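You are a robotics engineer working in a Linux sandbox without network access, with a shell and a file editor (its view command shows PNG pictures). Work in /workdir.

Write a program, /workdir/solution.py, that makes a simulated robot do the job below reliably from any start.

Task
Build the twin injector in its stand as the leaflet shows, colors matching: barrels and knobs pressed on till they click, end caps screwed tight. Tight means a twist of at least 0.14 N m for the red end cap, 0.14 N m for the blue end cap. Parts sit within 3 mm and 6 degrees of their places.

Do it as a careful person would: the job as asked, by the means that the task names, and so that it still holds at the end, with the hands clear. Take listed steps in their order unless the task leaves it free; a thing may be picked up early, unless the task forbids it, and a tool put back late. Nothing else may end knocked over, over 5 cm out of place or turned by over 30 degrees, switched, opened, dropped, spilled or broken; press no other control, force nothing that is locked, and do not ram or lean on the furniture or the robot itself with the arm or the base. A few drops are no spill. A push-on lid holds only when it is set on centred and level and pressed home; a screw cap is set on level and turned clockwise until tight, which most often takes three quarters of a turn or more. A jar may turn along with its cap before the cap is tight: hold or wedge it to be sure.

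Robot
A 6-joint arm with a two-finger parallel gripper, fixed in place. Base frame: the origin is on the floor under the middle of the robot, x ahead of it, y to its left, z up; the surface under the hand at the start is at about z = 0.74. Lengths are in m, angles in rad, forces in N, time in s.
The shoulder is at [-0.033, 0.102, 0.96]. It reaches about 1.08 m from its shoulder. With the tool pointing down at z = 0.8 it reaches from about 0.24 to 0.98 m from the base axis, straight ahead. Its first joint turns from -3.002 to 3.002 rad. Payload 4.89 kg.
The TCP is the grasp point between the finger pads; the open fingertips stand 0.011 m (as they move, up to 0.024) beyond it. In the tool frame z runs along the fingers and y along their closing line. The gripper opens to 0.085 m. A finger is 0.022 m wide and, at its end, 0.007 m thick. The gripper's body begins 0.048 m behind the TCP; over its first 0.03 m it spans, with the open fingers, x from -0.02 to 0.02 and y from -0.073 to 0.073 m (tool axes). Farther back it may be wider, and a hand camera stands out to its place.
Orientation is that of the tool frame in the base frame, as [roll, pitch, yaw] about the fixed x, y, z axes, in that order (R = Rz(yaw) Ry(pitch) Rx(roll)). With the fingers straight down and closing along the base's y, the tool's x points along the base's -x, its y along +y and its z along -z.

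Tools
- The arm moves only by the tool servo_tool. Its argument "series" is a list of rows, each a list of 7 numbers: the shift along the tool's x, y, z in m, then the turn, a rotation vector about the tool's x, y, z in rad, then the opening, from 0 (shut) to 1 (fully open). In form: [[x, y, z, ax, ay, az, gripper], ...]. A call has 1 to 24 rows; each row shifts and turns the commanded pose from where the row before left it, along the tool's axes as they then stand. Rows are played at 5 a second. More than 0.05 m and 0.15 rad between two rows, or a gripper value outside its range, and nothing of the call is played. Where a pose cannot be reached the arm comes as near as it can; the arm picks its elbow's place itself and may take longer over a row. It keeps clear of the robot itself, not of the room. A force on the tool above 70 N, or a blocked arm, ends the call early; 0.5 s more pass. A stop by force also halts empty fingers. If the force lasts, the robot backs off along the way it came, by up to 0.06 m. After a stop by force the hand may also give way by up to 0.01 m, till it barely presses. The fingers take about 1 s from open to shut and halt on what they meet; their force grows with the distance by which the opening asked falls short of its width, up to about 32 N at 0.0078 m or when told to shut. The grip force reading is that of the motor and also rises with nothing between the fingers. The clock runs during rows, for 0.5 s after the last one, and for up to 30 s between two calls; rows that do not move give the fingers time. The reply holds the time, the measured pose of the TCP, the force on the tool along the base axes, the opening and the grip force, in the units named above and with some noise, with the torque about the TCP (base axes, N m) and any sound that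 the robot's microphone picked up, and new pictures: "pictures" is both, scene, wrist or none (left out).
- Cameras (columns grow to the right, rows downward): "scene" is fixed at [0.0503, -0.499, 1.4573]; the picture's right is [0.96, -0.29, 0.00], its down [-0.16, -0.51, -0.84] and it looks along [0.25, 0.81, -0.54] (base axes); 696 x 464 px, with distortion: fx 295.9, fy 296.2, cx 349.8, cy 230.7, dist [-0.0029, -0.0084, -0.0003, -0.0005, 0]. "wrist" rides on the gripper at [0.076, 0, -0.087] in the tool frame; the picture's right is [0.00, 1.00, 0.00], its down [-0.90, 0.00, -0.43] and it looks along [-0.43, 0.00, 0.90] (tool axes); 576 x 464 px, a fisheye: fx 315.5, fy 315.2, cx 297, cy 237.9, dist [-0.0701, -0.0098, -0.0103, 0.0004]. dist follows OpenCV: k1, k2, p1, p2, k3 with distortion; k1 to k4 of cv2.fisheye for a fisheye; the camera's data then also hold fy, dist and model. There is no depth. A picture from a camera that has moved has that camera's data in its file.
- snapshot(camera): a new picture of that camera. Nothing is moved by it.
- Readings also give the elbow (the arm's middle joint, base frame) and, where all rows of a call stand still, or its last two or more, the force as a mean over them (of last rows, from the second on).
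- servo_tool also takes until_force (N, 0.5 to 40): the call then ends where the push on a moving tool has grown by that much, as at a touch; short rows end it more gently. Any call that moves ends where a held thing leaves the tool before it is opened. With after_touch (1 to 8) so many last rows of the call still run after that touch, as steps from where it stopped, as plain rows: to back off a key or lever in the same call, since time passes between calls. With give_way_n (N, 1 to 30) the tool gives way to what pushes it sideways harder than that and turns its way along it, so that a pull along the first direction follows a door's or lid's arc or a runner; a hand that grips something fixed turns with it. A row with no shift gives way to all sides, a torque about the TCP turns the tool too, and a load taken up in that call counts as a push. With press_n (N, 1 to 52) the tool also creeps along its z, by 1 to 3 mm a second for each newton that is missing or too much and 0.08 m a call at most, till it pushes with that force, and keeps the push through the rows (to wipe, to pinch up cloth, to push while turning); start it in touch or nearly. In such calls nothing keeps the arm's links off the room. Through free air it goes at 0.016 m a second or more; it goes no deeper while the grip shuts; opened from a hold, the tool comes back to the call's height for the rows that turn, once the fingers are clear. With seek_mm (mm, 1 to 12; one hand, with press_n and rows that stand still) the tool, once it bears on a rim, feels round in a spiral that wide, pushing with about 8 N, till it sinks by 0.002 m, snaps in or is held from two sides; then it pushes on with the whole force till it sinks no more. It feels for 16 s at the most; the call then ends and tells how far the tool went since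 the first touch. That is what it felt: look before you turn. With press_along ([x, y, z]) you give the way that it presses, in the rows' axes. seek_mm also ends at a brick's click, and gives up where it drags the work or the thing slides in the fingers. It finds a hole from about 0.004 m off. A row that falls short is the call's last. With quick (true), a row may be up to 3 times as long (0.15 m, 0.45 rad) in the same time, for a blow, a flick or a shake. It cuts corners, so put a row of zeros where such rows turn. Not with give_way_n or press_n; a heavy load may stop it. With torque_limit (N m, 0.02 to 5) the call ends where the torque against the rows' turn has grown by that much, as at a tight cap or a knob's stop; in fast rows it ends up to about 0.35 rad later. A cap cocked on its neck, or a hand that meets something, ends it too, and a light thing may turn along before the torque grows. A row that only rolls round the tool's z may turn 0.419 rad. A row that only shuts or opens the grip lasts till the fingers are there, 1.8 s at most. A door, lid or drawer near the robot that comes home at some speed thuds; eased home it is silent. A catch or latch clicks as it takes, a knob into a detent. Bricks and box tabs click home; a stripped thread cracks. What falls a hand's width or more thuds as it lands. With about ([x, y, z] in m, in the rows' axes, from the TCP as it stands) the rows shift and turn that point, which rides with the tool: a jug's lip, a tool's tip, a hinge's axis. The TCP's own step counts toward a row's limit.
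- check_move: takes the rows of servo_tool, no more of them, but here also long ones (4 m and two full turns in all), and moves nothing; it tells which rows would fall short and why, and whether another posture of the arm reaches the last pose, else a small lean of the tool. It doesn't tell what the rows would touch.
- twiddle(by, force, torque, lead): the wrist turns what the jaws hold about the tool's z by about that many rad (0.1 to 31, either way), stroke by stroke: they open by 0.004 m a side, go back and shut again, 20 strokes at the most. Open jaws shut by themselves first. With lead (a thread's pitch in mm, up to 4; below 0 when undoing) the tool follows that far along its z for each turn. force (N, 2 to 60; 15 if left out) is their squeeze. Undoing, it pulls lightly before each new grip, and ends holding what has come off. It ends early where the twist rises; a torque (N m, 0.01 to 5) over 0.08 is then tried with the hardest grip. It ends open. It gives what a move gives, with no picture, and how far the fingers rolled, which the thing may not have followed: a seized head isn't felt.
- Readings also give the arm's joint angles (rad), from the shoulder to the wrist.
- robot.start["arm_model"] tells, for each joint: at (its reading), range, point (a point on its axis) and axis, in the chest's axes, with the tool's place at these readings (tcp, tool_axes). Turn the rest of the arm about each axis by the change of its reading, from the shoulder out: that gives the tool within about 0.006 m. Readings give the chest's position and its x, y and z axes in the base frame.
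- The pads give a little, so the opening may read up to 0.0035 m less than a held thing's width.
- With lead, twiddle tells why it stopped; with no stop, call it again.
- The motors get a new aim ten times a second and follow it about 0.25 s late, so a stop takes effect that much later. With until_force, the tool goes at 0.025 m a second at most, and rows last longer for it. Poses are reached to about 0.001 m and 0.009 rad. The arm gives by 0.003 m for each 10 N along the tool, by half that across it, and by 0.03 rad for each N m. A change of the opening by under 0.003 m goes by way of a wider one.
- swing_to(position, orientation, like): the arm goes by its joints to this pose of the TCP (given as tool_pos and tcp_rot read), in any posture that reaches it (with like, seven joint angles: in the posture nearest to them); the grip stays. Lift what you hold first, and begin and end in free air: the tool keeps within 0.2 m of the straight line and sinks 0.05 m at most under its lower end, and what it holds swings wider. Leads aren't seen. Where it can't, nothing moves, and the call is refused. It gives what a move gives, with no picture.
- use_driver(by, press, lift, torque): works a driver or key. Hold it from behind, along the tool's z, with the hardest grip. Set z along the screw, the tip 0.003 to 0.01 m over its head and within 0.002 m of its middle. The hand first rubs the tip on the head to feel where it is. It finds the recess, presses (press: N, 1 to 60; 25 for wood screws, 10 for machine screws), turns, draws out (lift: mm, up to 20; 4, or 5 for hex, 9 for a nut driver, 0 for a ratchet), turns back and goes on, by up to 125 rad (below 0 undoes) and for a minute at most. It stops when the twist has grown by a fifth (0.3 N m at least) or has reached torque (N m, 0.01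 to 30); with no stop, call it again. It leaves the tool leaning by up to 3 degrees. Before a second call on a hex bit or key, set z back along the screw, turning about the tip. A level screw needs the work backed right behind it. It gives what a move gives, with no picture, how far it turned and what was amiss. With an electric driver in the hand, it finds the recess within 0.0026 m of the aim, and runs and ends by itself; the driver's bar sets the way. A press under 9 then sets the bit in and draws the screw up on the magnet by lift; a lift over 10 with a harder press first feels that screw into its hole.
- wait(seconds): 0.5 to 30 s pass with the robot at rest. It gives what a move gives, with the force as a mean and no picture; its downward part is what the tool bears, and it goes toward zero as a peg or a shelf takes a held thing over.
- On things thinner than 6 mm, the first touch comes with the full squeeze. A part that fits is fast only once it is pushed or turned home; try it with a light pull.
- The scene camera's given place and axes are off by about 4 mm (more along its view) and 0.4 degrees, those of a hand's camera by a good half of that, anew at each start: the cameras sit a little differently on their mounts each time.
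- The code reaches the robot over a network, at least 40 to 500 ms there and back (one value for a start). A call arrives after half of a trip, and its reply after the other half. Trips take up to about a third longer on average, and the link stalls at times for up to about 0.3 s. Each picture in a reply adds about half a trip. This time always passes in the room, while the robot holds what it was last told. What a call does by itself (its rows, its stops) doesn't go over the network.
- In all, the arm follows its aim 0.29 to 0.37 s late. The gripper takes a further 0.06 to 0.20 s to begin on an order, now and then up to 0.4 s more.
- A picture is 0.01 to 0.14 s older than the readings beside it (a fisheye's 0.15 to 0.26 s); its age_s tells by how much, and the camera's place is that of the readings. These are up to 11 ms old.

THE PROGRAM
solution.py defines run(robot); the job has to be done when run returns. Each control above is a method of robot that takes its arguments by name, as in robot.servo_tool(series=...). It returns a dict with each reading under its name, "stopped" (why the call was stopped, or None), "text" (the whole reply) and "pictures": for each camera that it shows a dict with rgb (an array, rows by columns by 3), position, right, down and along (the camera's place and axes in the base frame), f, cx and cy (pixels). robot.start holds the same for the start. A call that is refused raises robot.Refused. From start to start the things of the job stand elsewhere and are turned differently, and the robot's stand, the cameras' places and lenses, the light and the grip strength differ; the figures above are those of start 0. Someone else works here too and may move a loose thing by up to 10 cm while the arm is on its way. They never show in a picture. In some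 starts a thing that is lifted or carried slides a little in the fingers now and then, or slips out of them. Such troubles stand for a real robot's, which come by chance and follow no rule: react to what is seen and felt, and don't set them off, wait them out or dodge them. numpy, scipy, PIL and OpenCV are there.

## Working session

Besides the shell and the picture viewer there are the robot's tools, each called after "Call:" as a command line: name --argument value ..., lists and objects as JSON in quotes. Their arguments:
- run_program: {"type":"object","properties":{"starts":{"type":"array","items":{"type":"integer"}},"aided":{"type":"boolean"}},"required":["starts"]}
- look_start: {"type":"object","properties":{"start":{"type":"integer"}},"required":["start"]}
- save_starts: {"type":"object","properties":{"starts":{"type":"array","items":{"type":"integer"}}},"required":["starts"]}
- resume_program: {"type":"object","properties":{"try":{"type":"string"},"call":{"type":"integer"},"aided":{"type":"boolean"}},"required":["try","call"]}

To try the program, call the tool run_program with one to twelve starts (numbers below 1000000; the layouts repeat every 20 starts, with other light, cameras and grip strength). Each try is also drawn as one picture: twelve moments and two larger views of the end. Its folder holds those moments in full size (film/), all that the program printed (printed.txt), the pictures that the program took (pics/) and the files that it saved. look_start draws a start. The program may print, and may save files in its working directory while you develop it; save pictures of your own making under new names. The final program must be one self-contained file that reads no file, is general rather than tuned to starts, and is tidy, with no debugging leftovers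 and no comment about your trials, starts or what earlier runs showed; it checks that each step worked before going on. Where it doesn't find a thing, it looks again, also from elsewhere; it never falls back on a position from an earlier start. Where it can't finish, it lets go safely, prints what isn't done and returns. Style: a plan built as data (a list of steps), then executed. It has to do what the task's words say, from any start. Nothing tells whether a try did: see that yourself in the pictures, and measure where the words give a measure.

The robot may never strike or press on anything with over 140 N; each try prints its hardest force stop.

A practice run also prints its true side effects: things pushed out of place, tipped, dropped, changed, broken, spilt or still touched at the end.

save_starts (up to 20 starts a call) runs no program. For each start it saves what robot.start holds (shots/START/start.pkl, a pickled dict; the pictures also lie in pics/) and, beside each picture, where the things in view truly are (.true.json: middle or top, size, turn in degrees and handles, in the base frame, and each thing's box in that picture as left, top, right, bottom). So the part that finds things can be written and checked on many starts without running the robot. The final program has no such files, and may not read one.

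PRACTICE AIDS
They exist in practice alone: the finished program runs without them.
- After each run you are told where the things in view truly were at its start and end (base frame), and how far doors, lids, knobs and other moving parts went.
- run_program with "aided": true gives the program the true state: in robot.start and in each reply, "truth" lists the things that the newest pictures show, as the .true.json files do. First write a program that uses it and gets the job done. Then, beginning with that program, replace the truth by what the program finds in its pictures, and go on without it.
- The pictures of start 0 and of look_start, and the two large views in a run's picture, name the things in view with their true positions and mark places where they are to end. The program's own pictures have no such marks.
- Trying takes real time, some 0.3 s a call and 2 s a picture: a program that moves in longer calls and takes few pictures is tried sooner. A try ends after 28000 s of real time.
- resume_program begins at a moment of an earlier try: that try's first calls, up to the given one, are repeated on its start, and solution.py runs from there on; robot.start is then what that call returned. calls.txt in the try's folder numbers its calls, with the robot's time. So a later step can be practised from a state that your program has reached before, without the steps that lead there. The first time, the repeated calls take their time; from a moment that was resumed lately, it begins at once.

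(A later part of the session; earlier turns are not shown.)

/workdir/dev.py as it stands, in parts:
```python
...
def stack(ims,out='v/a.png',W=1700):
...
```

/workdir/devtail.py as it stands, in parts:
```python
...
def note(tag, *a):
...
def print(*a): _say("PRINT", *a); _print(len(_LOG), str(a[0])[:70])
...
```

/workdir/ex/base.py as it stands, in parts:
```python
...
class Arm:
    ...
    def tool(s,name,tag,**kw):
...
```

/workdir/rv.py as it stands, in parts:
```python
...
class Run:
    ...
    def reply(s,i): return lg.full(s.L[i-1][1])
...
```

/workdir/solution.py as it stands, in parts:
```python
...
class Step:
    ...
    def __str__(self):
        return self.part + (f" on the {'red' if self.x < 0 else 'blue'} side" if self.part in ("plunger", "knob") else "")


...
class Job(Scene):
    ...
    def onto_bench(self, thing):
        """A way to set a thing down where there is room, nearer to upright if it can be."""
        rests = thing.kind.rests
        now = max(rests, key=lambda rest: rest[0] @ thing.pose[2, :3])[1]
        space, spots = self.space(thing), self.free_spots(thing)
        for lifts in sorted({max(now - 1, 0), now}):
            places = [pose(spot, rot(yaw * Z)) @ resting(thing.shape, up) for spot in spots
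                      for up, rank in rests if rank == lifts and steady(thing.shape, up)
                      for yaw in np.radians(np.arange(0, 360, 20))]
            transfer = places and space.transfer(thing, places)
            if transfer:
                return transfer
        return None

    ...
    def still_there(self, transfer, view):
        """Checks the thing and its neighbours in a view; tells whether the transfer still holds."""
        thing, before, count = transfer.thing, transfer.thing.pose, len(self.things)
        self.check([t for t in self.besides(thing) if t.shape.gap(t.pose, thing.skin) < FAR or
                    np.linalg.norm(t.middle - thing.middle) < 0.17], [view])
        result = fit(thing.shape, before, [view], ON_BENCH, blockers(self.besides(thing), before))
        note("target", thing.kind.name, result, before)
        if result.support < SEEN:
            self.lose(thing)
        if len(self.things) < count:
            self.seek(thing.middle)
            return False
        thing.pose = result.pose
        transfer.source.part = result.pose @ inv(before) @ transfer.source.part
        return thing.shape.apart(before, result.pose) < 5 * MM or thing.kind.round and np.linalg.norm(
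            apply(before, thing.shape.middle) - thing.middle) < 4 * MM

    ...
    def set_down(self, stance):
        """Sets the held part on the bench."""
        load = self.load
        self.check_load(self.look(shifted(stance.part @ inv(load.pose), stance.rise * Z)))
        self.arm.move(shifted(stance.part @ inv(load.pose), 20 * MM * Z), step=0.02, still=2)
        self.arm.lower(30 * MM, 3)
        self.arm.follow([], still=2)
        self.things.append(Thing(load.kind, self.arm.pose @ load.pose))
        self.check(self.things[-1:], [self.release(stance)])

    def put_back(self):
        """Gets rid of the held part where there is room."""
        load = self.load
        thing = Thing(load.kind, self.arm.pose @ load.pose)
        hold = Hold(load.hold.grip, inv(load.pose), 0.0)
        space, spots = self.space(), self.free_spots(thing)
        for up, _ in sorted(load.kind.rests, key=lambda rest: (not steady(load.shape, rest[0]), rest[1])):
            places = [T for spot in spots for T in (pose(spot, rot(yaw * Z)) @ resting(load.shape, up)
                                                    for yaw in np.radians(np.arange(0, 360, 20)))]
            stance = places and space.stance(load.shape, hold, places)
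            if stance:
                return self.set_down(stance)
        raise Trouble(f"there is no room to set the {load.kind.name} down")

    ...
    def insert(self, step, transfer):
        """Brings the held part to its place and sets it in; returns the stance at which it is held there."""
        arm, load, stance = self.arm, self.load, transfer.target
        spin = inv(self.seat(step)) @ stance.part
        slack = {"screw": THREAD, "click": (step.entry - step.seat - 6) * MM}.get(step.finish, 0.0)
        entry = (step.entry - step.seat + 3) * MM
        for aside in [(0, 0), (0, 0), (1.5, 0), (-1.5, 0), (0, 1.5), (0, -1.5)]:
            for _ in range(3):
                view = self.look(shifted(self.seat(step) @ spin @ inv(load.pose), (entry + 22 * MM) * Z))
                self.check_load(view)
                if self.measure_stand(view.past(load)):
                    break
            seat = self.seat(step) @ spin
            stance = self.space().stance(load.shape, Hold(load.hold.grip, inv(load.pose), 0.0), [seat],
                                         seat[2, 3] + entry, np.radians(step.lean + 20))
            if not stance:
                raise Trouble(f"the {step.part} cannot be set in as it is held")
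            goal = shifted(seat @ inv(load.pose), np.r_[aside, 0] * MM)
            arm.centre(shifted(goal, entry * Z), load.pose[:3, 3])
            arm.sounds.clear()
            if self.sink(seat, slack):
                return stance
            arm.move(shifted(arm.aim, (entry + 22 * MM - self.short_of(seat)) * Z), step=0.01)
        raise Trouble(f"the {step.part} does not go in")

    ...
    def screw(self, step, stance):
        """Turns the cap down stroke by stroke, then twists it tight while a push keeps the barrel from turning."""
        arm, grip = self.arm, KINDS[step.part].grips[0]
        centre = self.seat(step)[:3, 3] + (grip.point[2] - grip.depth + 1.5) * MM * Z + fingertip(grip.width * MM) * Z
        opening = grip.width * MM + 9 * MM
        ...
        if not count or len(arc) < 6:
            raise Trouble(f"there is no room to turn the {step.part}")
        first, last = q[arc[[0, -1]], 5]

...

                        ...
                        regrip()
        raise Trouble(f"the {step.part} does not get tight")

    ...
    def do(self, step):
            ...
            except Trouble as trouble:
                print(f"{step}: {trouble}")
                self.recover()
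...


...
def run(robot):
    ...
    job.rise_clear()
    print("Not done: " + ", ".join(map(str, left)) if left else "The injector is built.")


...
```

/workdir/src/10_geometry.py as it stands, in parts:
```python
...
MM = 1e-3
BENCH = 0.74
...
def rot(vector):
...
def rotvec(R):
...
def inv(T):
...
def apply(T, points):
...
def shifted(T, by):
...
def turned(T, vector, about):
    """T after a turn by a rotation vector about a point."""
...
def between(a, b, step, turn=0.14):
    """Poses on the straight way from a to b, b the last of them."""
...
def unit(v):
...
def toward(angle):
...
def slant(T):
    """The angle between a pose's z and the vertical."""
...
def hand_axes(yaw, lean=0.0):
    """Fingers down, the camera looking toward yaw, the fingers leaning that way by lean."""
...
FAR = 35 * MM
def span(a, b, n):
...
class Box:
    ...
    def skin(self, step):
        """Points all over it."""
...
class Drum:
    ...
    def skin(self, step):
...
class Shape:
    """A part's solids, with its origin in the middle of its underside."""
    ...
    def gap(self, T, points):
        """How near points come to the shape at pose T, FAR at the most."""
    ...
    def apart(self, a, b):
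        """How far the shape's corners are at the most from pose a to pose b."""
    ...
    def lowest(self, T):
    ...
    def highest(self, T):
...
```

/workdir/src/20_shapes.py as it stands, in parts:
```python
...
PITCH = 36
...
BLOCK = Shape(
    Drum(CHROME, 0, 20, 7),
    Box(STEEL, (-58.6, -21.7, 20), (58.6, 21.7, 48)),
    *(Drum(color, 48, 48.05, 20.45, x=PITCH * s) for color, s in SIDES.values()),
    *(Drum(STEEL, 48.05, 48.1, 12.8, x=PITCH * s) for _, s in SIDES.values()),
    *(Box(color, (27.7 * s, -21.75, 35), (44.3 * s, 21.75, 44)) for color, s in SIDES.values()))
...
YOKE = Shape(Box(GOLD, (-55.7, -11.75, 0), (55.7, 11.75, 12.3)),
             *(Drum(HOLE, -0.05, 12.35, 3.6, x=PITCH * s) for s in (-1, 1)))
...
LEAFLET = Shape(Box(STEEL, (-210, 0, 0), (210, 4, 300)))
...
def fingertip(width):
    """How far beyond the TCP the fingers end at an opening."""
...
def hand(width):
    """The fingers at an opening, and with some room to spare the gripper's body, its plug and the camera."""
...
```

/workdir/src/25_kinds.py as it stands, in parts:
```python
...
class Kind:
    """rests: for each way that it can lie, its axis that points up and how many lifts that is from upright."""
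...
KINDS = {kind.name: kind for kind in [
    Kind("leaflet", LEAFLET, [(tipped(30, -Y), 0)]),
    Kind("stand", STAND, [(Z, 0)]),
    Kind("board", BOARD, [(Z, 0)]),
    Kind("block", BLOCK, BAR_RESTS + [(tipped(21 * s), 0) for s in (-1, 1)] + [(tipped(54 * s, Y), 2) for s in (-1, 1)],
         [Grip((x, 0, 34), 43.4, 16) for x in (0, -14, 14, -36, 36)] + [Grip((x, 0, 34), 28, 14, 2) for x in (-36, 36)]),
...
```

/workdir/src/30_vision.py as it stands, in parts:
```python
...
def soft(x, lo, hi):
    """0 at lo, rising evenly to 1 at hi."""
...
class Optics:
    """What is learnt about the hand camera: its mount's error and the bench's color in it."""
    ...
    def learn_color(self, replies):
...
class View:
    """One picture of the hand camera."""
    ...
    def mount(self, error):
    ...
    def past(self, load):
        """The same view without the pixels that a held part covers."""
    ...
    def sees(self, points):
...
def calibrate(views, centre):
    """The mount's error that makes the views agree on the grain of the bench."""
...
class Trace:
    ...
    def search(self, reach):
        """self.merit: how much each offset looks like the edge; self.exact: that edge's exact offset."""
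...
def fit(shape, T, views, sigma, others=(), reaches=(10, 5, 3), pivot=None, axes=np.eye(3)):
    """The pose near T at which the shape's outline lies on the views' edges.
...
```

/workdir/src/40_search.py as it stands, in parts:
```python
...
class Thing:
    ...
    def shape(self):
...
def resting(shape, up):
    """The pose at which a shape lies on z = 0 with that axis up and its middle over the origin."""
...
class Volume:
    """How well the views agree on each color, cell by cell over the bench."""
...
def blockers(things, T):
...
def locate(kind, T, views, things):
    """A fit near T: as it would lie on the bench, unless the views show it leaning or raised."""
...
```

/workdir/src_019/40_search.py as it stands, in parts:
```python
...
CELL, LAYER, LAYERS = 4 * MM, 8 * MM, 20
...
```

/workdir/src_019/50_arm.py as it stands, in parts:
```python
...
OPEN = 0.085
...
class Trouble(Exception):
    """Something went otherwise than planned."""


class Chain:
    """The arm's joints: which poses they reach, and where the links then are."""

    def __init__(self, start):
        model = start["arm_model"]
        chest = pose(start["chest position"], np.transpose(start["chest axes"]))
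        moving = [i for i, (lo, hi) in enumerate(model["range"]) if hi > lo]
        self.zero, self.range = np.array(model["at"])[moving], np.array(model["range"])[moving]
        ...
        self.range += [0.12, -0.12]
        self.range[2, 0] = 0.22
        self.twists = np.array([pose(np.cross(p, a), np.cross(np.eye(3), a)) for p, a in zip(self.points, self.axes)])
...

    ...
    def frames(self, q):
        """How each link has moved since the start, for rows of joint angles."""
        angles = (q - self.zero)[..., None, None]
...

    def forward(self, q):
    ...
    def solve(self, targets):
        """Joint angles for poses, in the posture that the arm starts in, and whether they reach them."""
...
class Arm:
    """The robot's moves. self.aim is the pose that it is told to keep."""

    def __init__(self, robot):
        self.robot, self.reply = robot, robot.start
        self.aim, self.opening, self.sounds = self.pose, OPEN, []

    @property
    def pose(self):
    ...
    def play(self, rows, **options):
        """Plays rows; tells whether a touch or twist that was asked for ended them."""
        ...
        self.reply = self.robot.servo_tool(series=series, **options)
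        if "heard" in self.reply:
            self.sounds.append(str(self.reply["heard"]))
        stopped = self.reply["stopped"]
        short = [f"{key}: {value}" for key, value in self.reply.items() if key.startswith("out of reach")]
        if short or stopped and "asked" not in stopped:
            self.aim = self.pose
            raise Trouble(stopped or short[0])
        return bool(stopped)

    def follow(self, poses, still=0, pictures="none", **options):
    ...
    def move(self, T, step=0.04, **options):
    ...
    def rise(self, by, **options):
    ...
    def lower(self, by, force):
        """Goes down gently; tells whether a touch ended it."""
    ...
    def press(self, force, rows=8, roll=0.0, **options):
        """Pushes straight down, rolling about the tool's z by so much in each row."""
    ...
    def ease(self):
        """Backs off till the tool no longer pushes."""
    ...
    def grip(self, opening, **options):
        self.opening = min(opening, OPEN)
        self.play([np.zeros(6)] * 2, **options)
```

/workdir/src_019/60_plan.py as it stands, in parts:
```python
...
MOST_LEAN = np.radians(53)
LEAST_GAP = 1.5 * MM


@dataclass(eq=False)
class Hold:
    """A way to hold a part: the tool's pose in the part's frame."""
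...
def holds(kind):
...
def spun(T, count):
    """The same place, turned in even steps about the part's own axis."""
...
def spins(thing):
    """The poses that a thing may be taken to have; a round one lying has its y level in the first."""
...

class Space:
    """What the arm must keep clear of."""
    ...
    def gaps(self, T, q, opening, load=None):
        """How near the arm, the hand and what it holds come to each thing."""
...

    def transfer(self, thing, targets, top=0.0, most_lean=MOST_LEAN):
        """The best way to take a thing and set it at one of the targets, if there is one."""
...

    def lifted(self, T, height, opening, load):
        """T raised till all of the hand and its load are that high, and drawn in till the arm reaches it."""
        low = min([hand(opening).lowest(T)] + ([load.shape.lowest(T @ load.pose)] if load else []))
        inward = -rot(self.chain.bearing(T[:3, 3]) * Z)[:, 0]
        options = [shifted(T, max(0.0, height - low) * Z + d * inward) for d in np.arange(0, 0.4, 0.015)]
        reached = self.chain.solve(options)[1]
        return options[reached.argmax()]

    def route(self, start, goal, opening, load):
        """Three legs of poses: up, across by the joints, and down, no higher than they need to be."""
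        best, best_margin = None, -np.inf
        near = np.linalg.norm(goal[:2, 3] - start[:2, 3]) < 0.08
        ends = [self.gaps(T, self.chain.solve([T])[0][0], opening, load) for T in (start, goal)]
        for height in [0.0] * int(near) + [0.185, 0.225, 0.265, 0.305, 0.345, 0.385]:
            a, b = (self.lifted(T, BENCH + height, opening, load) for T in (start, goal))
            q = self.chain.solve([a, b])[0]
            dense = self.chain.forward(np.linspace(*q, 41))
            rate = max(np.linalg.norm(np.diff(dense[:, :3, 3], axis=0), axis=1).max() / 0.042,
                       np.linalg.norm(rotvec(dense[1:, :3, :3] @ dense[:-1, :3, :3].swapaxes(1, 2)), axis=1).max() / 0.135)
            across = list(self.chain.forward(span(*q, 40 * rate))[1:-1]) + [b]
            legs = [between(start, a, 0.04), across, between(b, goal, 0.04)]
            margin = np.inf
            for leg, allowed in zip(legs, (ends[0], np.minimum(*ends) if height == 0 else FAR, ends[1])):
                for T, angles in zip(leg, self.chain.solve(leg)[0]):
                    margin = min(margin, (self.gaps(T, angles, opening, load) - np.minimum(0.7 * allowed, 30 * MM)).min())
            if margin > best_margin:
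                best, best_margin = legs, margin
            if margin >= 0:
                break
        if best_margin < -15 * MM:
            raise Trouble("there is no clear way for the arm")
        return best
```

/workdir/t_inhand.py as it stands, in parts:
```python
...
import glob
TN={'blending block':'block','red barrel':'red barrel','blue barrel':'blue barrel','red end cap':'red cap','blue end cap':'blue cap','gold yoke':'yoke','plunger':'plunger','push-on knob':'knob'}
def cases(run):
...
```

```bash
cd /workdir; python3 - <<'E'
def sub(f,a,b):
    s=open(f).read(); assert s.count(a)==1,(f,a,s.count(a)); open(f,'w').write(s.replace(a,b))
f='src/50_arm.py'
sub(f,'''    """Something went otherwise than planned."""
''','''    """Something went otherwise than planned."""


class NoWay(Trouble):
    """The arm cannot get there."""


class Stuck(Exception):
    """The job cannot be finished."""
''')
sub(f,'self.range[2, 0] = 0.22','self.range[1:3, 0] = -0.15, 0.22')
sub(f,'''    """The robot's moves. self.aim is the pose that it is told to keep."""

    def __init__(self, robot):
        self.robot, self.reply = robot, robot.start
        self.aim, self.opening, self.sounds = self.pose, OPEN, []
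''','''    """The robot's moves. aim: the pose that it is told to keep. pinched: the width that the fingers last shut on."""

    def __init__(self, robot):
        self.robot, self.reply = robot, robot.start
        self.aim, self.opening, self.pinched = self.pose, OPEN, OPEN
        self.holding = self.snapped = False
''')
sub(f,'''        if "heard" in self.reply:
            self.sounds.append(str(self.reply["heard"]))
        stopped = self.reply["stopped"]
        short = [f"{key}: {value}" for key, value in self.reply.items() if key.startswith("out of reach")]
        if short or stopped and "asked" not in stopped:
            self.aim = self.pose
            raise Trouble(stopped or short[0])
        return bool(stopped)
''','''        heard, stopped = str(self.reply.get("heard")), self.reply["stopped"]
        self.snapped = "snap" in heard or self.snapped and "pop" not in heard
        if self.holding and self.reply["width"] < self.pinched - 4 * MM:
            self.holding, trouble = False, Trouble("the part has left the fingers")
        elif stopped and "asked" not in stopped:
            trouble = Trouble(stopped)
        elif any(key.startswith("out of reach") for key in self.reply):
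            trouble = NoWay("a pose is out of the arm's reach")
        else:
            return bool(stopped)
        self.aim = self.pose
        raise trouble
''')
sub(f,'''        self.opening = min(opening, OPEN)
        self.play([np.zeros(6)] * 2, **options)
''','''        self.opening, self.holding = min(opening, OPEN), False
        self.play([np.zeros(6)] * 2, **options)
        if opening == 0:
            self.pinched, self.holding = self.reply["width"], True
''')
f='src/60_plan.py'
s=open(f).read()
s=s[:s.index('    def lifted(self')]+'''    def lifted(self, T, height, opening, load):
        """T raised till all of the hand and its load are that high, and drawn in or out till the arm reaches it."""
        top, outward = raised(T, height, opening, load), toward(self.chain.bearing(T[:3, 3]))
        options = [shifted(top, 0.015 * steps * outward) for steps in sorted(range(-26, 13), key=abs)]
        return options[self.chain.solve(options)[1].argmax()]

    def climb(self, T, height, opening, load):
        """Poses from T to the lifted one, straight up as far as the arm reaches."""
        top = self.lifted(T, height, opening, load)
        straight = between(T, shifted(T, (top[2, 3] - T[2, 3]) * Z), 0.03)
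        straight = straight[:np.append(self.chain.solve(straight)[1], False).argmin()]
        return straight + between(([T] + straight)[-1], top, 0.04)

    def gaps_along(self, poses, opening, load):
        """The least gap to each thing on a way."""
        return np.min([self.gaps(T, q, opening, load) for T, q in zip(poses, self.chain.solve(poses)[0])], 0)

    def across(self, a, b):
        """Poses from a to b with the joints turning evenly."""
        q = self.chain.solve([a, b])[0]
        dense = self.chain.forward(np.linspace(*q, 41))
        shifts = np.linalg.norm(np.diff(dense[:, :3, 3], axis=0), axis=1)
        turns = np.linalg.norm(rotvec(dense[1:, :3, :3] @ dense[:-1, :3, :3].swapaxes(1, 2)), axis=1)
        return list(self.chain.forward(span(*q, 40 * max(shifts.max() / 0.04, turns.max() / 0.135)))[1:-1]) + [b]

    def route(self, start, goal, opening, load, floor):
        """Three legs of poses: up, across and down; above the floor, and no higher than they need to be."""
        best, best_margin = None, -15 * MM
        near = np.linalg.norm(goal[:2, 3] - start[:2, 3]) < 0.08
        ends = [self.gaps_along([T], opening, load) for T in (start, goal)]
        for height in [0.0] * int(near) + [height for height in HEIGHTS if height >= floor]:
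            up, down = (self.climb(T, BENCH + height, opening, load) for T in (start, goal))
            across = [raised(T, BENCH + height, opening, load) for T in self.across(up[-1], down[-1])]
            legs = [up, across, down[::-1] + [goal]]
            margin = min((self.gaps_along(leg, opening, load) - 0.7 * allowed).min()
                         for leg, allowed in zip(legs, (ends[0], FAR if height else np.minimum(*ends), ends[1])))
            if margin >= 0:
                return legs
            if margin > best_margin:
                best, best_margin = legs, margin
        if not best:
            raise NoWay("there is no clear way for the arm")
        return best
'''
s=s.replace('''LEAST_GAP = 1.5 * MM
''','''LEAST_GAP = 1.5 * MM
HEIGHTS = [0.07, 0.13, 0.185, 0.225, 0.265, 0.305, 0.345, 0.385]
OVER_ALL = 0.185
''')
s=s.replace('''class Space:''','''def raised(T, height, opening, load):
    """T raised till all of the hand and its load are that high."""
    low = min([hand(opening).lowest(T)] + ([load.shape.lowest(T @ load.pose)] if load else []))
    return shifted(T, max(0.0, height - low) * Z)


class Space:''')
open(f,'w').write(s)
E
cat > src/70_scene.py <<'E'


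# ---------------------------------------------------------------- knowing the bench

SURVEY = ([(0.48, 1.06, -0.15, bearing) for bearing in (-45, -15, 15, 45, 70)]
          + [(0.68, 1.08, 0.2, bearing) for bearing in (58, 32, 6, -20, -45)])
WORKPLACE = (0.55, 0.05), 0.85
ROUND_ABOUT = [(-1.2, 0.15, 0.34), (0.0, -0.45, 0.30), (1.2, 0.15, 0.34)]
SEEN = 0.3


class Scene:
    """The things on the bench, the kinds that are missing (wanted), the held part (load) and the looks at them."""

    def __init__(self, robot):
        self.arm, self.chain, self.optics = Arm(robot), Chain(robot.start), Optics()
        self.things, self.load, self.room = [], None, np.zeros((0, 3))
        self.wanted = [kind for kind in KINDS.values() for _ in range(kind.count)]
        self.variation = itertools.cycle((0.0, 0.0, 1.0, -1.0, 0.5, -0.5))

    def named(self, name):
        return [thing for thing in self.things if thing.kind.name == name]

    def besides(self, thing):
        return [other for other in self.things if other is not thing]

    def space(self, without=None):
        return Space(self.chain, self.besides(without))

    def lose(self, thing):
        self.things = self.besides(thing)
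        self.wanted.append(thing.kind)

    def add(self, thing):
        self.things.append(thing)
        self.wanted.remove(thing.kind)
        note("found", thing.kind.name, thing.pose)

    def view(self):
        return View(self.arm.reply, self.optics)

    def look(self, T, opening=OPEN):
        """Takes the hand to T by a clear way, for a view. Empty fingers take the opening once they are up."""
        arm, load = self.arm, self.load
        width = round(load.width if load else max(opening, arm.opening), 3)
        floor = 0.0 if load and not self.wanted else OVER_ALL
        up, across, down = self.space().route(arm.aim, T, width, load, floor)
        if not load and opening != arm.opening:
            arm.follow(up)
            arm.opening, up = opening, []
        arm.follow(up + across + down, still=2, pictures="wrist")
        return self.view()

    def tour(self, poses):
        """Readings with a picture from those of the poses that the hand can get to, or from above them."""
        replies, space, load = [], self.space(), self.load
        width = round(load.width if load else OPEN, 3)
        for T in poses:
            options = [space.lifted(T, BENCH + height, width, load) for height in (0.19, 0.24, 0.29, 0.34)]
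            clear = [T for T, reached in zip(options, self.chain.solve(options)[1])
                     if reached and space.gaps_along([T], width, load).min() > 25 * MM]
            with suppress(NoWay):
                if clear:
                    self.look(clear[0])
                    replies.append(self.arm.reply)
        return replies

    def over_bench(self):
        base, change = self.chain.points[0] * [1, 1, 0], next(self.variation)
        return self.tour([pose(base + radius * toward(np.radians(bearing + 9 * change)) + z * Z,
                               hand_axes(np.radians(bearing + 40 * change), lean))
                          for radius, z, lean, bearing in SURVEY])

    def round_about(self, point):
        view, change, poses = View(self.arm.robot.start, self.optics), next(self.variation), []
        camera = inv(view.tool) @ view.given
        for yaw, lean, distance in ROUND_ABOUT:
            R = hand_axes(self.chain.bearing(point) + yaw + 0.5 * change, lean)
            poses.append(pose(point - R @ apply(camera, distance * Z), R))
        return self.tour(poses)

    def views(self, replies):
        return [View(reply, self.optics).past(self.load) for reply in replies]

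    def survey(self):
        """Looks over the whole bench, measures the camera's mount, and finds the things."""
        replies = self.over_bench()
        self.optics.learn_color(replies)
        views = self.views(replies)
        volume = Volume(views, *WORKPLACE)
        inland = ndimage.distance_transform_edt(volume.bench) * CELL > 0.09
        self.room = volume.grid[::5, ::5][(inland & ndimage.binary_erosion(volume.bare, iterations=12))[::5, ::5]]
        self.discover(volume, views, ("leaflet", "stand"))
        middle = self.stand().middle
        views += self.views(self.round_about(middle))
        self.optics.mount = calibrate(views, middle)[:6]
        for view in views:
            view.mount(self.optics.mount)
        self.check(self.things, views)
        self.discover(volume, views, KINDS)

    def check(self, things, views):
        """Corrects the places of those things that the views show well, and gives up those that are gone."""
        for thing in things:
            near = [view for view in views if np.linalg.norm(view.eye - thing.middle) < 0.6]
            if any(view.sees(thing.skin).mean() > 0.7 for view in near):
                result = locate(thing.kind, thing.pose, views, self.besides(thing))
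                note("check", thing.kind.name, result, thing.pose)
                if result.support > SEEN:
                    thing.pose = result.pose
                elif result.count > 30 and thing.shape is not LEAFLET:
                    self.lose(thing)

    def discover(self, volume, views, names, inspected=False):
        for name in names:
            kinds = [kind for kind in self.wanted if kind.name == name]
            for thing in search(kinds[0], len(kinds), volume, views, self.things) if kinds else []:
                thing.inspected = inspected
                self.add(thing)

    def inspect(self, point):
        """Looks round a place on the bench: at what is known there, and for what is missing."""
        point = np.r_[point[:2], BENCH + 0.02]
        views = self.views(self.round_about(point))
        self.check([t for t in self.things if np.linalg.norm((t.middle - point)[:2]) < 0.25], views)
        if self.wanted:
            self.discover(Volume(views, point, 0.3), views, KINDS, inspected=True)

    def seek(self, name):
        """The things of that name; if none is known, the whole bench is searched from changing places."""
        for _ in range(3):
            if not self.named(name):
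                views = self.views(self.over_bench())
                self.check(self.things, views)
                self.discover(Volume(views, *WORKPLACE), views, KINDS)
        if not self.named(name):
            raise Stuck(f"the {name} is not in sight")
        return self.named(name)

    def stand(self):
        """The stand, with all that is built on it so far."""
        return self.seek("stand")[0]

    def free_spots(self, thing, count=3):
        """Places on the bench with room all round, near the thing and easy to reach."""
        obstacles = cKDTree(np.concatenate([other.skin[:, :2] for other in self.besides(thing)]))
        room = obstacles.query(self.room[:, :2])[0]
        costs = (0.5 * np.linalg.norm(self.room - thing.middle, axis=1) + 8 * np.maximum(0.15 - room, 0)
                 + 40 * (self.chain.radius(self.room) - 0.6) ** 2)
        costs[room < 0.085] = np.inf
        spots = []
        while len(spots) < count and np.isfinite(costs).any():
            spots.append(self.room[costs.argmin()].astype(float))
            costs[np.linalg.norm(self.room - spots[-1], axis=1) < 0.12] = np.inf
        return spots
E
cat /tmp/d0.txt /tmp/d1.txt
```

```text
0 6s 24s leaflet 92,96 | stand 90,81 | board 86,90 | block 74,73 | redbarr 75,84 | bluebar 84,76 | redcap 97,92 | bluecap 91,96 | yoke 82,90 | plunger 78,94/74,92 | knob 79,82/70,88
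1 7s 25s leaflet 90,88 | stand 93,79 | board 86,81 | block 76,82 | redbarr 73,75 | bluebar 79,76 | redcap 99,94 | bluecap 90,91 | yoke 79,78 | plunger 80,91/68,91 | knob TILT91 75,81/59,93
10 6s 25s leaflet 90,95 | stand 99,85 | board 84,78 | block 72,82 | redbarr 82,76 | bluebar 83,72 | redcap 92,97 | bluecap 89,94 | yoke 77,84 | plunger 84,93/75,92(56,17) | knob 77,82/71,86
11 7s 27s leaflet 92,87 | stand 104,91 | board 88,89 | block 80,85 | redbarr 83,77 | bluebar 81,78 | redcap 99,92 | bluecap 92,98 | yoke 84,88 | plunger 80,94/79,92 | knob 80,81/78,73
```

```bash
cd /workdir; cat > src/80_job.py <<'E'


# ---------------------------------------------------------------- taking parts and setting them down

GRIPPED = np.array([1 * MM, 1 * MM, 0, 0, 0, 0.02])
SLIDING = np.array([0.15 * MM, 0.3 * MM, 1.5 * MM, 0.002, 0.015, 0.002])


@dataclass
class Load:
    """The held part: its pose in the tool frame, how well it showed when it was taken, and what it leaves in view."""
    kind: Kind
    grip: Grip
    pose: np.ndarray
    support: float = 0.0
    view: View = None
    engaged: bool = False

    @property
    def shape(self):
        return self.kind.shape

    @property
    def width(self):
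        return self.grip.width * MM

    @property
    def pinch(self):
        return np.array(self.grip.point) * MM

    @property
    def hold(self):
        return Hold(self.grip, inv(self.pose), 0.0)


def steady(shape, up):
    """The block is not left balanced on its nozzle or on an edge."""
    return shape is not BLOCK or (up[2] < 1 and abs(up[1]) in (0, 1))


def places(shape, ups, spots):
    return [pose(spot, rot(yaw * Z)) @ resting(shape, up)
            for spot in spots for up in ups for yaw in np.radians(np.arange(0, 360, 20))]


class Handler(Scene):

    def confirmed(self, thing, view, sigma, reaches):
        """A thing's fit in a close view. If that does not show it, the thing is given up as lost."""
        result = fit(thing.shape, thing.pose, [view], sigma, blockers(self.besides(thing), thing.pose), reaches)
        note("target", thing.kind.name, result, thing.pose)
        if result.support < (0.22 if thing.inspected else 0.42):
            self.lose(thing)
            raise Trouble(f"the {thing.kind.name} is not as it was seen")
        return result

    def still_there(self, transfer, view):
        """Checks the thing and its neighbours in a view; tells whether the transfer still holds."""
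        thing, before, count = transfer.thing, transfer.thing.pose, len(self.things)
        self.check([t for t in self.besides(thing) if t.shape.gap(t.pose, thing.skin) < FAR
                    or np.linalg.norm(t.middle - thing.middle) < 0.17], [view])
        if len(self.things) < count:
            raise Trouble(f"something near the {thing.kind.name} is not as it was seen")
        thing.pose = self.confirmed(thing, view, LEVEL, (10, 5, 3)).pose
        transfer.source.part = thing.pose @ inv(before) @ transfer.source.part
        moved = np.linalg.norm(apply(before, thing.shape.middle) - thing.middle)
        return moved < 5 * MM and (thing.kind.round or thing.shape.apart(before, thing.pose) < 5 * MM)

    def take(self, transfer):
        """Grips the thing, if it is where the transfer has it; tells whether it did."""
        arm, thing, hold, source = self.arm, transfer.thing, transfer.hold, transfer.source
        over = shifted(source.part @ hold.tool, source.rise * Z)
        high = self.space().lifted(over, BENCH + OVER_ALL, OPEN, None)
        for T in ([high] if high[2, 3] > over[2, 3] + 0.04 else []) + [over]:
            if not self.still_there(transfer, self.look(T, source.opening)):
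                return False
        grasp, load = source.part @ hold.tool, Load(thing.kind, hold.grip, inv(hold.tool))
        pinch = apply(load.pose, load.pinch)
        arm.move(shifted(grasp, source.rise * Z))
        touched = arm.lower(source.rise - 2 * MM, 6)
        if not touched:
            arm.centre(grasp, pinch)
            arm.grip(0, pictures="wrist")
        if touched or abs(arm.pinched - load.width) > 4 * MM:
            self.lose(thing)
            raise Trouble(f"the fingers did not get round the {thing.kind.name}")
        view = self.view()
        seen = self.confirmed(thing, view, GRIPPED, (6, 3))
        actual = inv(arm.pose) @ seen.pose @ inv(thing.pose) @ source.part
        load.pose = turned(load.pose, rotvec(actual[:3, :3] @ hold.tool[:3, :3]) * Y, pinch)
        load.pose = shifted(load.pose, (apply(actual, load.pinch) - pinch) * [1, 0, 1])
        load.support, load.view = seen.support, view.past(load)
        self.things, self.load = self.besides(thing), load
        return True

    def check_load(self, view):
        """Follows a part that has slid or turned in the fingers; tells whether it is held as before."""
        load, held, across = self.load, view.tool @ self.load.pose, view.tool[:3, 1]
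        level = unit(np.cross(across, Z))
        axes = np.stack([level, across, np.cross(level, across)], 1)

        def fit_from(drop, pitch, sigma):
            T = shifted(turned(held, pitch * across, apply(held, load.pinch)), -drop * MM * Z)
            return fit(load.shape, T, [view], sigma, reaches=(5, 3), pivot=load.pinch, axes=axes)

        unmoved = fit_from(0, 0, SLIDING.clip(max=0.3 * MM))
        note("load", load.kind.name, unmoved, held, load.support, held)
        if unmoved.support > 0.8 * load.support:
            return True
        best = max((fit_from(drop, pitch, SLIDING) for drop in range(0, 31, 3) for pitch in (0, -0.1, 0.1, -0.25, 0.25)),
                   key=lambda other: other.support)
        note("load", "slid?", best, held)
        if best.support < max(unmoved.support + 0.15, 0.7 * load.support) or load.shape.apart(best.pose, held) < 2 * MM:
            return True
        load.pose, load.support = inv(view.tool) @ best.pose, best.support
        return False

    def let_go(self, opening):
        self.arm.ease()
        self.arm.grip(opening)
        if self.load:
            self.wanted.append(self.load.kind)
            self.load = None

    def release(self, stance):
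        """Lets go of the held part and rises clear of it, for a view."""
        top = (stance.part @ inv(self.load.pose))[2, 3] + stance.rise
        self.let_go(stance.opening)
        self.arm.rise(top - self.arm.aim[2, 3], step=0.02, still=2, pictures="wrist")
        return self.view()

    def set_down(self, stance):
        """Sets the held part on the bench."""
        arm, load = self.arm, self.load
        self.check_load(self.look(shifted(stance.part @ inv(load.pose), stance.rise * Z)))
        arm.move(shifted(stance.part @ inv(load.pose), 20 * MM * Z), step=0.02, still=2)
        arm.lower(35 * MM, 3)
        arm.follow([], still=2)
        T = arm.pose @ load.pose
        thing = Thing(load.kind, shifted(T, (BENCH - load.shape.lowest(T)) * Z))
        view = self.release(stance)
        self.add(thing)
        self.check([thing], [view])

    def put_back(self):
        """Gets rid of the held part where there is room."""
        load, space = self.load, self.space()
        thing = Thing(load.kind, self.arm.pose @ load.pose)
        spots = self.free_spots(thing)
        ups = [up for up, _ in sorted(load.kind.rests, key=lambda rest: (not steady(load.shape, rest[0]), rest[1]))]
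        for up in ups + [thing.pose[2, :3]] if spots else []:
            stance = space.stance(load.shape, load.hold, places(load.shape, [up], spots))
            if stance:
                return self.set_down(stance)
        raise Trouble(f"there is no room to set the {load.kind.name} down")

    def onto_bench(self, thing):
        """A way to set a thing down where there is room, nearer to upright if it can be."""
        rests = thing.kind.rests
        now = max(rests, key=lambda rest: rest[0] @ thing.pose[2, :3])[1]
        space, spots = self.space(thing), self.free_spots(thing)
        for lifts in sorted({max(now - 1, 0), now}):
            targets = places(thing.shape, [up for up, rank in rests if rank == lifts and steady(thing.shape, up)], spots)
            transfer = targets and space.transfer(thing, targets)
            if transfer:
                return transfer
        return None

    def free_hand(self):
        """Empties the hand and takes it straight up, above what is near."""
        arm = self.arm
        with suppress(Trouble):
            arm.follow([], still=3)
        if not (self.load and arm.holding) or self.load.engaged:
            self.let_go(arm.opening or arm.pinched_before + 8 * MM)
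        near = [t.shape.highest(t.pose) for t in self.things if np.linalg.norm((t.middle - arm.aim[:3, 3])[:2]) < 0.12]
        arm.follow(self.space().climb(arm.aim, max(near + [BENCH + 0.05]) + 0.025, round(arm.reply["width"], 3), self.load))
        if self.load:
            self.put_back()


# ---------------------------------------------------------------- the job

@dataclass(frozen=True)
class Step:
    """A part and its place, in mm from the middle of the stand's underside.

    x: along the stand. seat: the height of the part's underside at the end. The other heights count from the seat:
    entry, where it begins to go in; within, where it is surely in; rest, where it stays till it is made fast.
    lean: how far the tool may lean there (degrees). finish: what makes the part fast, and with what push (N).
    """
    part: str
    x: float
    seat: float
    entry: float
    within: float
    rest: float = 0.0
    lean: float = 16.0
    finish: str = ""
    push: float = 0.0

    def __str__(self):
        return self.part + ("" if KINDS[self.part].count == 1 else f" on the {'red' if self.x < 0 else 'blue'} side")


PLAN = [
    Step("block", 0, seat=20, entry=16, within=6, lean=50),
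    Step("red barrel", -PITCH, seat=54, entry=14, within=11, rest=7, finish="click", push=31),
    Step("blue barrel", PITCH, seat=54, entry=14, within=11, rest=7, finish="click", push=31),
    Step("plunger", -PITCH, seat=74, entry=99, within=30, lean=24),
    Step("plunger", PITCH, seat=74, entry=99, within=30, lean=24),
    Step("red cap", -PITCH, seat=161, entry=68, within=10, rest=4.5, finish="screw", push=13),
    Step("blue cap", PITCH, seat=161, entry=68, within=10, rest=4.5, finish="screw", push=13),
    Step("yoke", 0, seat=209, entry=20, within=7, lean=31),
    Step("knob", -PITCH, seat=221, entry=8, within=4.5, lean=31, finish="click", push=13),
    Step("knob", PITCH, seat=221, entry=8, within=4.5, lean=31, finish="click", push=13)]

TIGHT = 0.14
TOLERANCE = 3 * MM
HOP = 25 * MM
NUDGES = [(0, 0), (0, 0), (1.5, 0), (-1.5, 0), (0, 1.5), (0, -1.5)]
ROLL_RANGE = 2.75
GUIDED = np.array([0.4 * MM, 0.4 * MM, 1.5 * MM, 0.002, 0.002, 0.005])


class Job(Handler):
    """step: the step at hand. fast: whether its part has been made fast."""

    def __init__(self, robot):
        super().__init__(robot)
        self.step, self.fast = PLAN[0], False

    # ------------------------------------------------------------ the stand and what is in it

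    def seat(self):
        return self.stand().pose @ pose(np.array([self.step.x, 0, self.step.seat]) * MM)

    def seats(self):
        kind = KINDS[self.step.part]
        return spun(self.seat(), 36 if kind.round else 2 if kind.shape is YOKE else 1)

    def in_line(self, T):
        """Whether a part at T stands on the step's seat or a little above it."""
        x, y, z = T[:3, 3] - self.seat()[:3, 3]
        return np.hypot(x, y) < TOLERANCE and -5 * MM < z < 22 * MM and slant(T) < 0.1

    def placed(self):
        return next((thing for thing in self.named(self.step.part) if self.in_line(thing.pose)), None)

    def find_placed(self, views):
        """Looks for the step's part on its seat or a little above it."""
        kind, stand, seat = KINDS[self.step.part], self.stand(), self.seat()
        if kind in self.wanted and not self.placed():
            fits = [fit(kind.shape, shifted(seat, height * MM * Z), views, GUIDED, [(stand.shape, stand.pose)], (5, 3))
                    for height in range(0, 22, 3)]
            best = max(fits, key=lambda f: f.support - np.linalg.norm((f.pose - seat)[:3, 3] * [60, 60, 8]))
            note("built", kind.name, best, seat)
            if best.support > 0.4 and best.count > 30 and self.in_line(best.pose):
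                self.add(Thing(kind, best.pose, inspected=True))

    def discover(self, volume, views, names, inspected=False):
        super().discover(volume, views, ("leaflet", "stand"), inspected)
        if inspected and self.named("stand"):
            self.find_placed(views)
        super().discover(volume, views, names, inspected)

    def measure_stand(self, view, hidden_by=()):
        """Corrects the stand's place from a view; tells whether it is much where it was."""
        stand = self.stand()
        before = stand.pose
        result = fit(stand.shape, before, [view], LEVEL, [*blockers(self.besides(stand), before), *hidden_by])
        note("stand", result, before)
        if result.support > 0.4:
            stand.pose = result.pose
        else:
            self.lose(stand)
            self.inspect(stand.middle)
        return result.support > 0.4 and stand.shape.apart(before, stand.pose) < 4 * MM

    # ------------------------------------------------------------ bringing a part to its place

    def choose(self):
        """The next move for the step, and whether it takes the part into the stand."""
        step, lean = self.step, np.radians(self.step.lean)
        for thing in self.seek(step.part):
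            doubtful = slant(thing.pose) > 0.1 or thing.pose[2, 3] > BENCH + 4 * MM
            if doubtful and not thing.inspected and thing in self.things:
                self.lose(thing)
                self.inspect(thing.middle)
        placed = self.placed()
        transfer = placed and self.space(placed).transfer(placed, spins(placed), most_lean=lean)
        if transfer:
            transfer.source = transfer.target
            return transfer, True
        things, top = self.seek(step.part), self.seat()[2, 3] + step.entry * MM
        for final in (True, False):
            transfers = [self.space(t).transfer(t, self.seats(), top, lean) if final else self.onto_bench(t) for t in things]
            if any(transfers):
                return min(filter(None, transfers), key=lambda transfer: transfer.cost), final
        for thing in things:
            thing.inspected = False
        raise Trouble(f"the {step.part} is not in reach")

    def beside(self, over):
        """A pose level with the one over the stand and a short clear hop from it, where the camera sees the stand."""
        load, stand, space, width = self.load, self.stand(), self.space(), round(self.load.width, 3)
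        outline = apply(over @ load.pose, load.shape.skin[::5])[:, :2]
        plate = cKDTree(stand.skin[:, :2])
        everything = cKDTree(np.concatenate([thing.skin[:, :2] for thing in self.things]))
        options = []
        for way in map(toward, np.arange(16) * np.pi / 8):
            distance = next(d for d in np.arange(0.04, 0.5, 0.01) if plate.query(outline + d * way[:2])[0].min() > 0.02)
            T = shifted(over, distance * way)
            seen = load.view.sees(apply(load.view.tool @ inv(T), stand.skin)).mean()
            crowded = soft(everything.query(outline + distance * way[:2])[0].min(), 0.02, 0)
            options.append((distance + 0.2 * np.linalg.norm((T - self.arm.aim)[:2, 3]) - 0.3 * seen + 0.1 * crowded, T))
        allowed = np.minimum(0.7 * space.gaps_along([over], width, load), 15 * MM)
        for _, T in sorted(options, key=lambda option: option[0]):
            hop = between(over, T, 0.02)
            if self.chain.solve(hop)[1].all() and (space.gaps_along(hop, width, load) >= allowed).all():
                return T
        return over

    def approach(self):
        """Carries the held part to the stand, checks both, and takes it over its place; returns the stance there."""
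        step, load = self.step, self.load
        lift = (step.entry * MM + HOP) * Z
        for _ in range(4):
            seat = self.seat()
            stance = self.space().stance(load.shape, load.hold, self.seats(), seat[2, 3] + step.entry * MM,
                                         np.radians(step.lean + 15))
            if not stance:
                break
            view = self.look(self.beside(shifted(stance.part @ inv(load.pose), lift)))
            if all([self.check_load(view), self.measure_stand(view.past(load))]):
                stance.part = self.seat() @ inv(seat) @ stance.part
                self.arm.move(shifted(stance.part @ inv(load.pose), lift))
                return stance
        raise Trouble(f"the {step.part} cannot be set in as it is held")

    def short_of_seat(self):
        return (self.arm.pose @ self.load.pose)[2, 3] - self.seat()[2, 3]

    def sink(self):
        """Lowers the held part till it goes no farther; tells whether it is then in."""
        arm, rest = self.arm, self.step.rest * MM
        arm.snapped = False
        for _ in range(6):
            before = self.short_of_seat()
            if before > rest + 3 * MM:
                arm.lower(before - rest, 4)
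            arm.press(5)
            if arm.snapped or self.short_of_seat() > before - 0.7 * MM or self.short_of_seat() < rest + 0.7 * MM:
                break
            arm.ease()
        note("sink", self.short_of_seat() * 1e3)
        return arm.snapped or -5 * MM < self.short_of_seat() < self.step.within * MM

    def insert(self, stance):
        """Sets the held part in; returns the stance at which it is held there."""
        arm, load, step = self.arm, self.load, self.step
        for nudge in NUDGES:
            if not self.in_line(arm.pose @ load.pose):
                stance = self.approach()
                arm.centre(shifted(stance.part @ inv(load.pose), np.r_[nudge, step.entry + 3] * MM), load.pose[:3, 3])
            if self.sink():
                load.engaged = True
                return stance
            arm.rise(step.entry * MM + HOP - self.short_of_seat(), step=0.01)
        raise Trouble(f"the {step.part} does not go in")

    # ------------------------------------------------------------ making it fast

    def click(self):
        """Presses the held part on, harder and harder; tells whether it clicked."""
        for force in span(9, self.step.push, (self.step.push - 9) / 4.5):
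            if not self.arm.snapped:
                self.arm.press(force)
        return self.arm.snapped

    def screw(self):
        """Turns the cap down stroke by stroke, then twists it tight while a push keeps the barrel from turning."""
        arm, step, grip, space = self.arm, self.step, self.load.grip, self.space()
        centre = self.seat()[:3, 3] + ((grip.point[2] - grip.depth + 1.5) * MM + fingertip(grip.width * MM)) * Z
        opening = (grip.width + 9) * MM
        poses = [pose(centre, hand_axes(self.chain.bearing(centre) - roll))
                 for roll in np.arange(-ROLL_RANGE, ROLL_RANGE + 0.01, 0.25)]
        q, reached = self.chain.solve(poses)
        free, count = ndimage.label([ok and space.gaps(T, angles, opening).min() > 2 * MM
                                     for T, angles, ok in zip(poses, q, reached)])
        arc = np.flatnonzero(free == np.bincount(free, free > 0).argmax())
        if not count or len(arc) < 6:
            raise Trouble(f"there is no room to turn the {step.part}")
        first, last = q[arc[[0, -1]], 5]

        def room():
            return last - arm.reply["joint angles"][-1]

        def regrip():
            arm.ease()
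            arm.grip(opening)
            back = room() - (last - first)
            rows = int(abs(back) / 0.4) + 1
            arm.follow([arm.aim @ pose(R=rot(back * i / rows * Z)) for i in range(1, rows + 1)])
            arm.centre(poses[arc[0]])
            arm.grip(0)
            if abs(arm.pinched - grip.width * MM) > 4 * MM:
                raise Trouble(f"the fingers did not get round the {step.part}")

        def twist(push):
            """The twist that the cap bears as it is turned on under a push."""
            if room() < 0.9:
                regrip()
            arm.press(push)
            twists = []
            for _ in range(4):
                arm.press(push, 4, 0.05)
                twists.append(arm.reply["moment"][2])
            note("twists", push, twists)
            return np.mean(twists[1:])

        if np.linalg.norm((arm.pose[:3, 3] - centre)[:2]) > 1.3 * MM or slant(arm.pose) < np.pi - 0.025:
            regrip()
        for _ in range(16):
            if not 0.9 < room() < last - first + 0.1:
                regrip()
            if arm.press(4, int(min(room(), 4.8) / 0.2), 0.2, torque_limit=0.10):
                for push in (step.push, step.push + 3, step.push + 7):
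                    borne = twist(push)
                    if borne > TIGHT + 0.04:
                        return True
                    if borne < 0.1:
                        break
        raise Trouble(f"the {step.part} does not get tight")

    # ------------------------------------------------------------ a step from beginning to end

    def advance(self):
        """Takes the step's part, and builds it in or sets it down so that it can be."""
        step = self.step
        transfer, final = self.choose()
        note("transfer", step.part, final, transfer)
        if not self.take(transfer):
            return
        again, self.fast = transfer.source is transfer.target, False
        if not again:
            self.arm.rise(transfer.source.rise, step=0.015)
        if not final:
            self.set_down(transfer.target)
            return
        stance = self.insert(transfer.target)
        if step.finish == "click":
            self.fast = self.click() or again
        elif step.finish == "screw":
            self.fast, stance.opening = self.screw(), min(stance.opening, self.load.width + 9 * MM)
        view = self.release(stance)
        self.measure_stand(view, [(transfer.thing.shape, self.seat())])
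        self.find_placed([view])
        if not self.placed():
            raise Trouble(f"the {step.part} is not seen in its place")

    def done(self):
        """Whether the step's part sits in its place, and fast. If so, it counts as part of the stand from now on."""
        step, part, stand = self.step, self.placed(), self.stand()
        if not part or abs(part.pose[2, 3] - self.seat()[2, 3]) > TOLERANCE or step.finish and not self.fast:
            return False
        solids = [solid.moved(np.array([step.x, 0, step.seat]) * MM) for solid in part.shape.solids]
        stand.kind = Kind("stand", Shape(*stand.shape.solids, *solids), stand.kind.rests)
        self.things = self.besides(part)
        return True

    def do(self, step):
        """Carries out a step. Where something goes wrong, it frees the hand, looks round there and tries again."""
        self.step, self.fast, mishap = step, False, None
        for _ in range(10):
            try:
                if mishap is not None:
                    self.free_hand()
                    self.inspect(mishap)
                    mishap = None
                if self.done():
                    return
                self.advance()
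            except Trouble as trouble:
                print(f"{step}: {trouble}")
                mishap = self.arm.pose[:3, 3] if mishap is None else mishap
        raise Stuck(f"the {step} could not be built in")


def run(robot):
    job, left = Job(robot), list(PLAN)
    try:
        job.survey()
        while left:
            job.do(left[0])
            left.pop(0)
    except (Stuck, Trouble, robot.Refused) as reason:
        print(f"Giving up: {reason}")
    for _ in range(3):
        with suppress(Stuck, Trouble, robot.Refused):
            job.free_hand()
            break
    print("Not done: " + ", ".join(map(str, left)) if left else "The injector is built.")
E
cat /tmp/d0.txt /tmp/d1.txt | cut -c1-260;  grep -h "\] stand s" runs/019*/notes.txt | awk '{print substr($3,2)}' | sort -n | head -20 | tr '\n' ' '; grep -h "\] target" runs/019*/notes.txt | sed 's/.*target //; s/ n[0-9].*//' | awk '{print $NF, $1, $2}' | sort | head -30 | tr '\n' ';'
```

```text
0 6s 24s leaflet 92,96 | stand 90,81 | board 86,90 | block 74,73 | redbarr 75,84 | bluebar 84,76 | redcap 97,92 | bluecap 91,96 | yoke 82,90 | plunger 78,94/74,92 | knob 79,82/70,88
1 7s 25s leaflet 90,88 | stand 93,79 | board 86,81 | block 76,82 | redbarr 73,75 | bluebar 79,76 | redcap 99,94 | bluecap 90,91 | yoke 79,78 | plunger 80,91/68,91 | knob TILT91 75,81/59,93
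2 7s 22s leaflet!!! YAW6 86,40(93,33) | stand 101,91 | board 85,97 | block 76,82 | redbarr 73,86(53,28) | bluebar 83,81 | redcap 93,99 | bluecap 85,99 | yoke 83,92 | plunger 76,96/68,94 | knob 76,89/50,73(52,28)
3 6s 24s leaflet 100,99 | stand 98,89 | board 88,90 | block 69,79 | redbarr 82,82 | bluebar 81,86 | redcap 97,96 | bluecap 90,99 | yoke 82,97 | plunger 90,96/81,96 | knob 72,88/70,88
4 6s 26s leaflet 92,91 | stand 101,89 | board 87,88 | block 51,66 | redbarr 81,80 | bluebar 84,79 | redcap 98,95 | bluecap 99,94 | yoke 75,91 | plunger!!! 71,88/65,36 | knob 68,84/64,75
10 6s 25s leaflet 90,95 | stand 99,85 | board 84,78 | block 72,82 | redbarr 82,76 | bluebar 83,72 | redcap 92,97 | bluecap 89,94 | yoke 77,84 | plunger 84,93/75,92(56,17) | knob 77,82/71,86
11 7s 27s leaflet 92,87 | stand 104,91 | board 88,89 | block 80,85 | redbarr 83,77 | bluebar 81,78 | redcap 99,92 | bluecap 92,98 | yoke 84,88 | plunger 80,94/79,92 | knob 80,81/78,73
12 7s 21s leaflet 88,96 | stand 96,83 | board 86,83 | block 68,78 | redbarr 83,77 | bluebar 85,76 | redcap 96,96 | bluecap 88,88 | yoke 68,82 | plunger 78,95/75,94 | knob TILT91 68,79/57,96
13 6s 19s leaflet 96,93 | stand 103,89 | board 86,85 | block 87,87 | redbarr 82,76 | bluebar 76,78 | redcap 100,95 | bluecap 96,97 | yoke 90,93 | plunger 87,89/80,92 | knob 77,78/69,81
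14 7s 25s leaflet 95,67 | stand 96,86 | board 90,80 | block 70,80 | redbarr 85,75 | bluebar 78,76 | redcap 100,96 | bluecap 94,96 | yoke 82,83 | plunger 81,90/78,93 | knob 76,82/73,75
0.45 0.54 0.58 0.61 0.64 0.65 0.68 0.68 0.68 0.68 0.68 0.68 0.69 0.69 0.69 0.69 0.69 0.70 0.70 0.71 s0.15 block s0.15;s0.15 block s0.15;s0.16 block s0.16;s0.16 block s0.16;s0.17 block s0.17;s0.50 knob s0.50;s0.67 block s0.67;s0.67 blue cap;s0.67 knob s0.67;s0.69 knob s0.69;s0.70 block s0.70;s0.73 blue cap;s0.73 knob s0.73;s0.73 knob s0.73;s0.73 knob s0.73;s0.75 blue cap;s0.75 knob s0.75;s0.76 blue barrel;s0.76 blue cap;s0.76 blue cap;s0.76 knob s0.76;s0.77 knob s0.77;s0.78 block s0.78;s0.78 knob s0.78;s0.78 knob s0.78;s0.79 blue cap;s0.79 knob s0.79;s0.79 knob s0.79;s0.79 red cap;s0.80 blue barrel;
```

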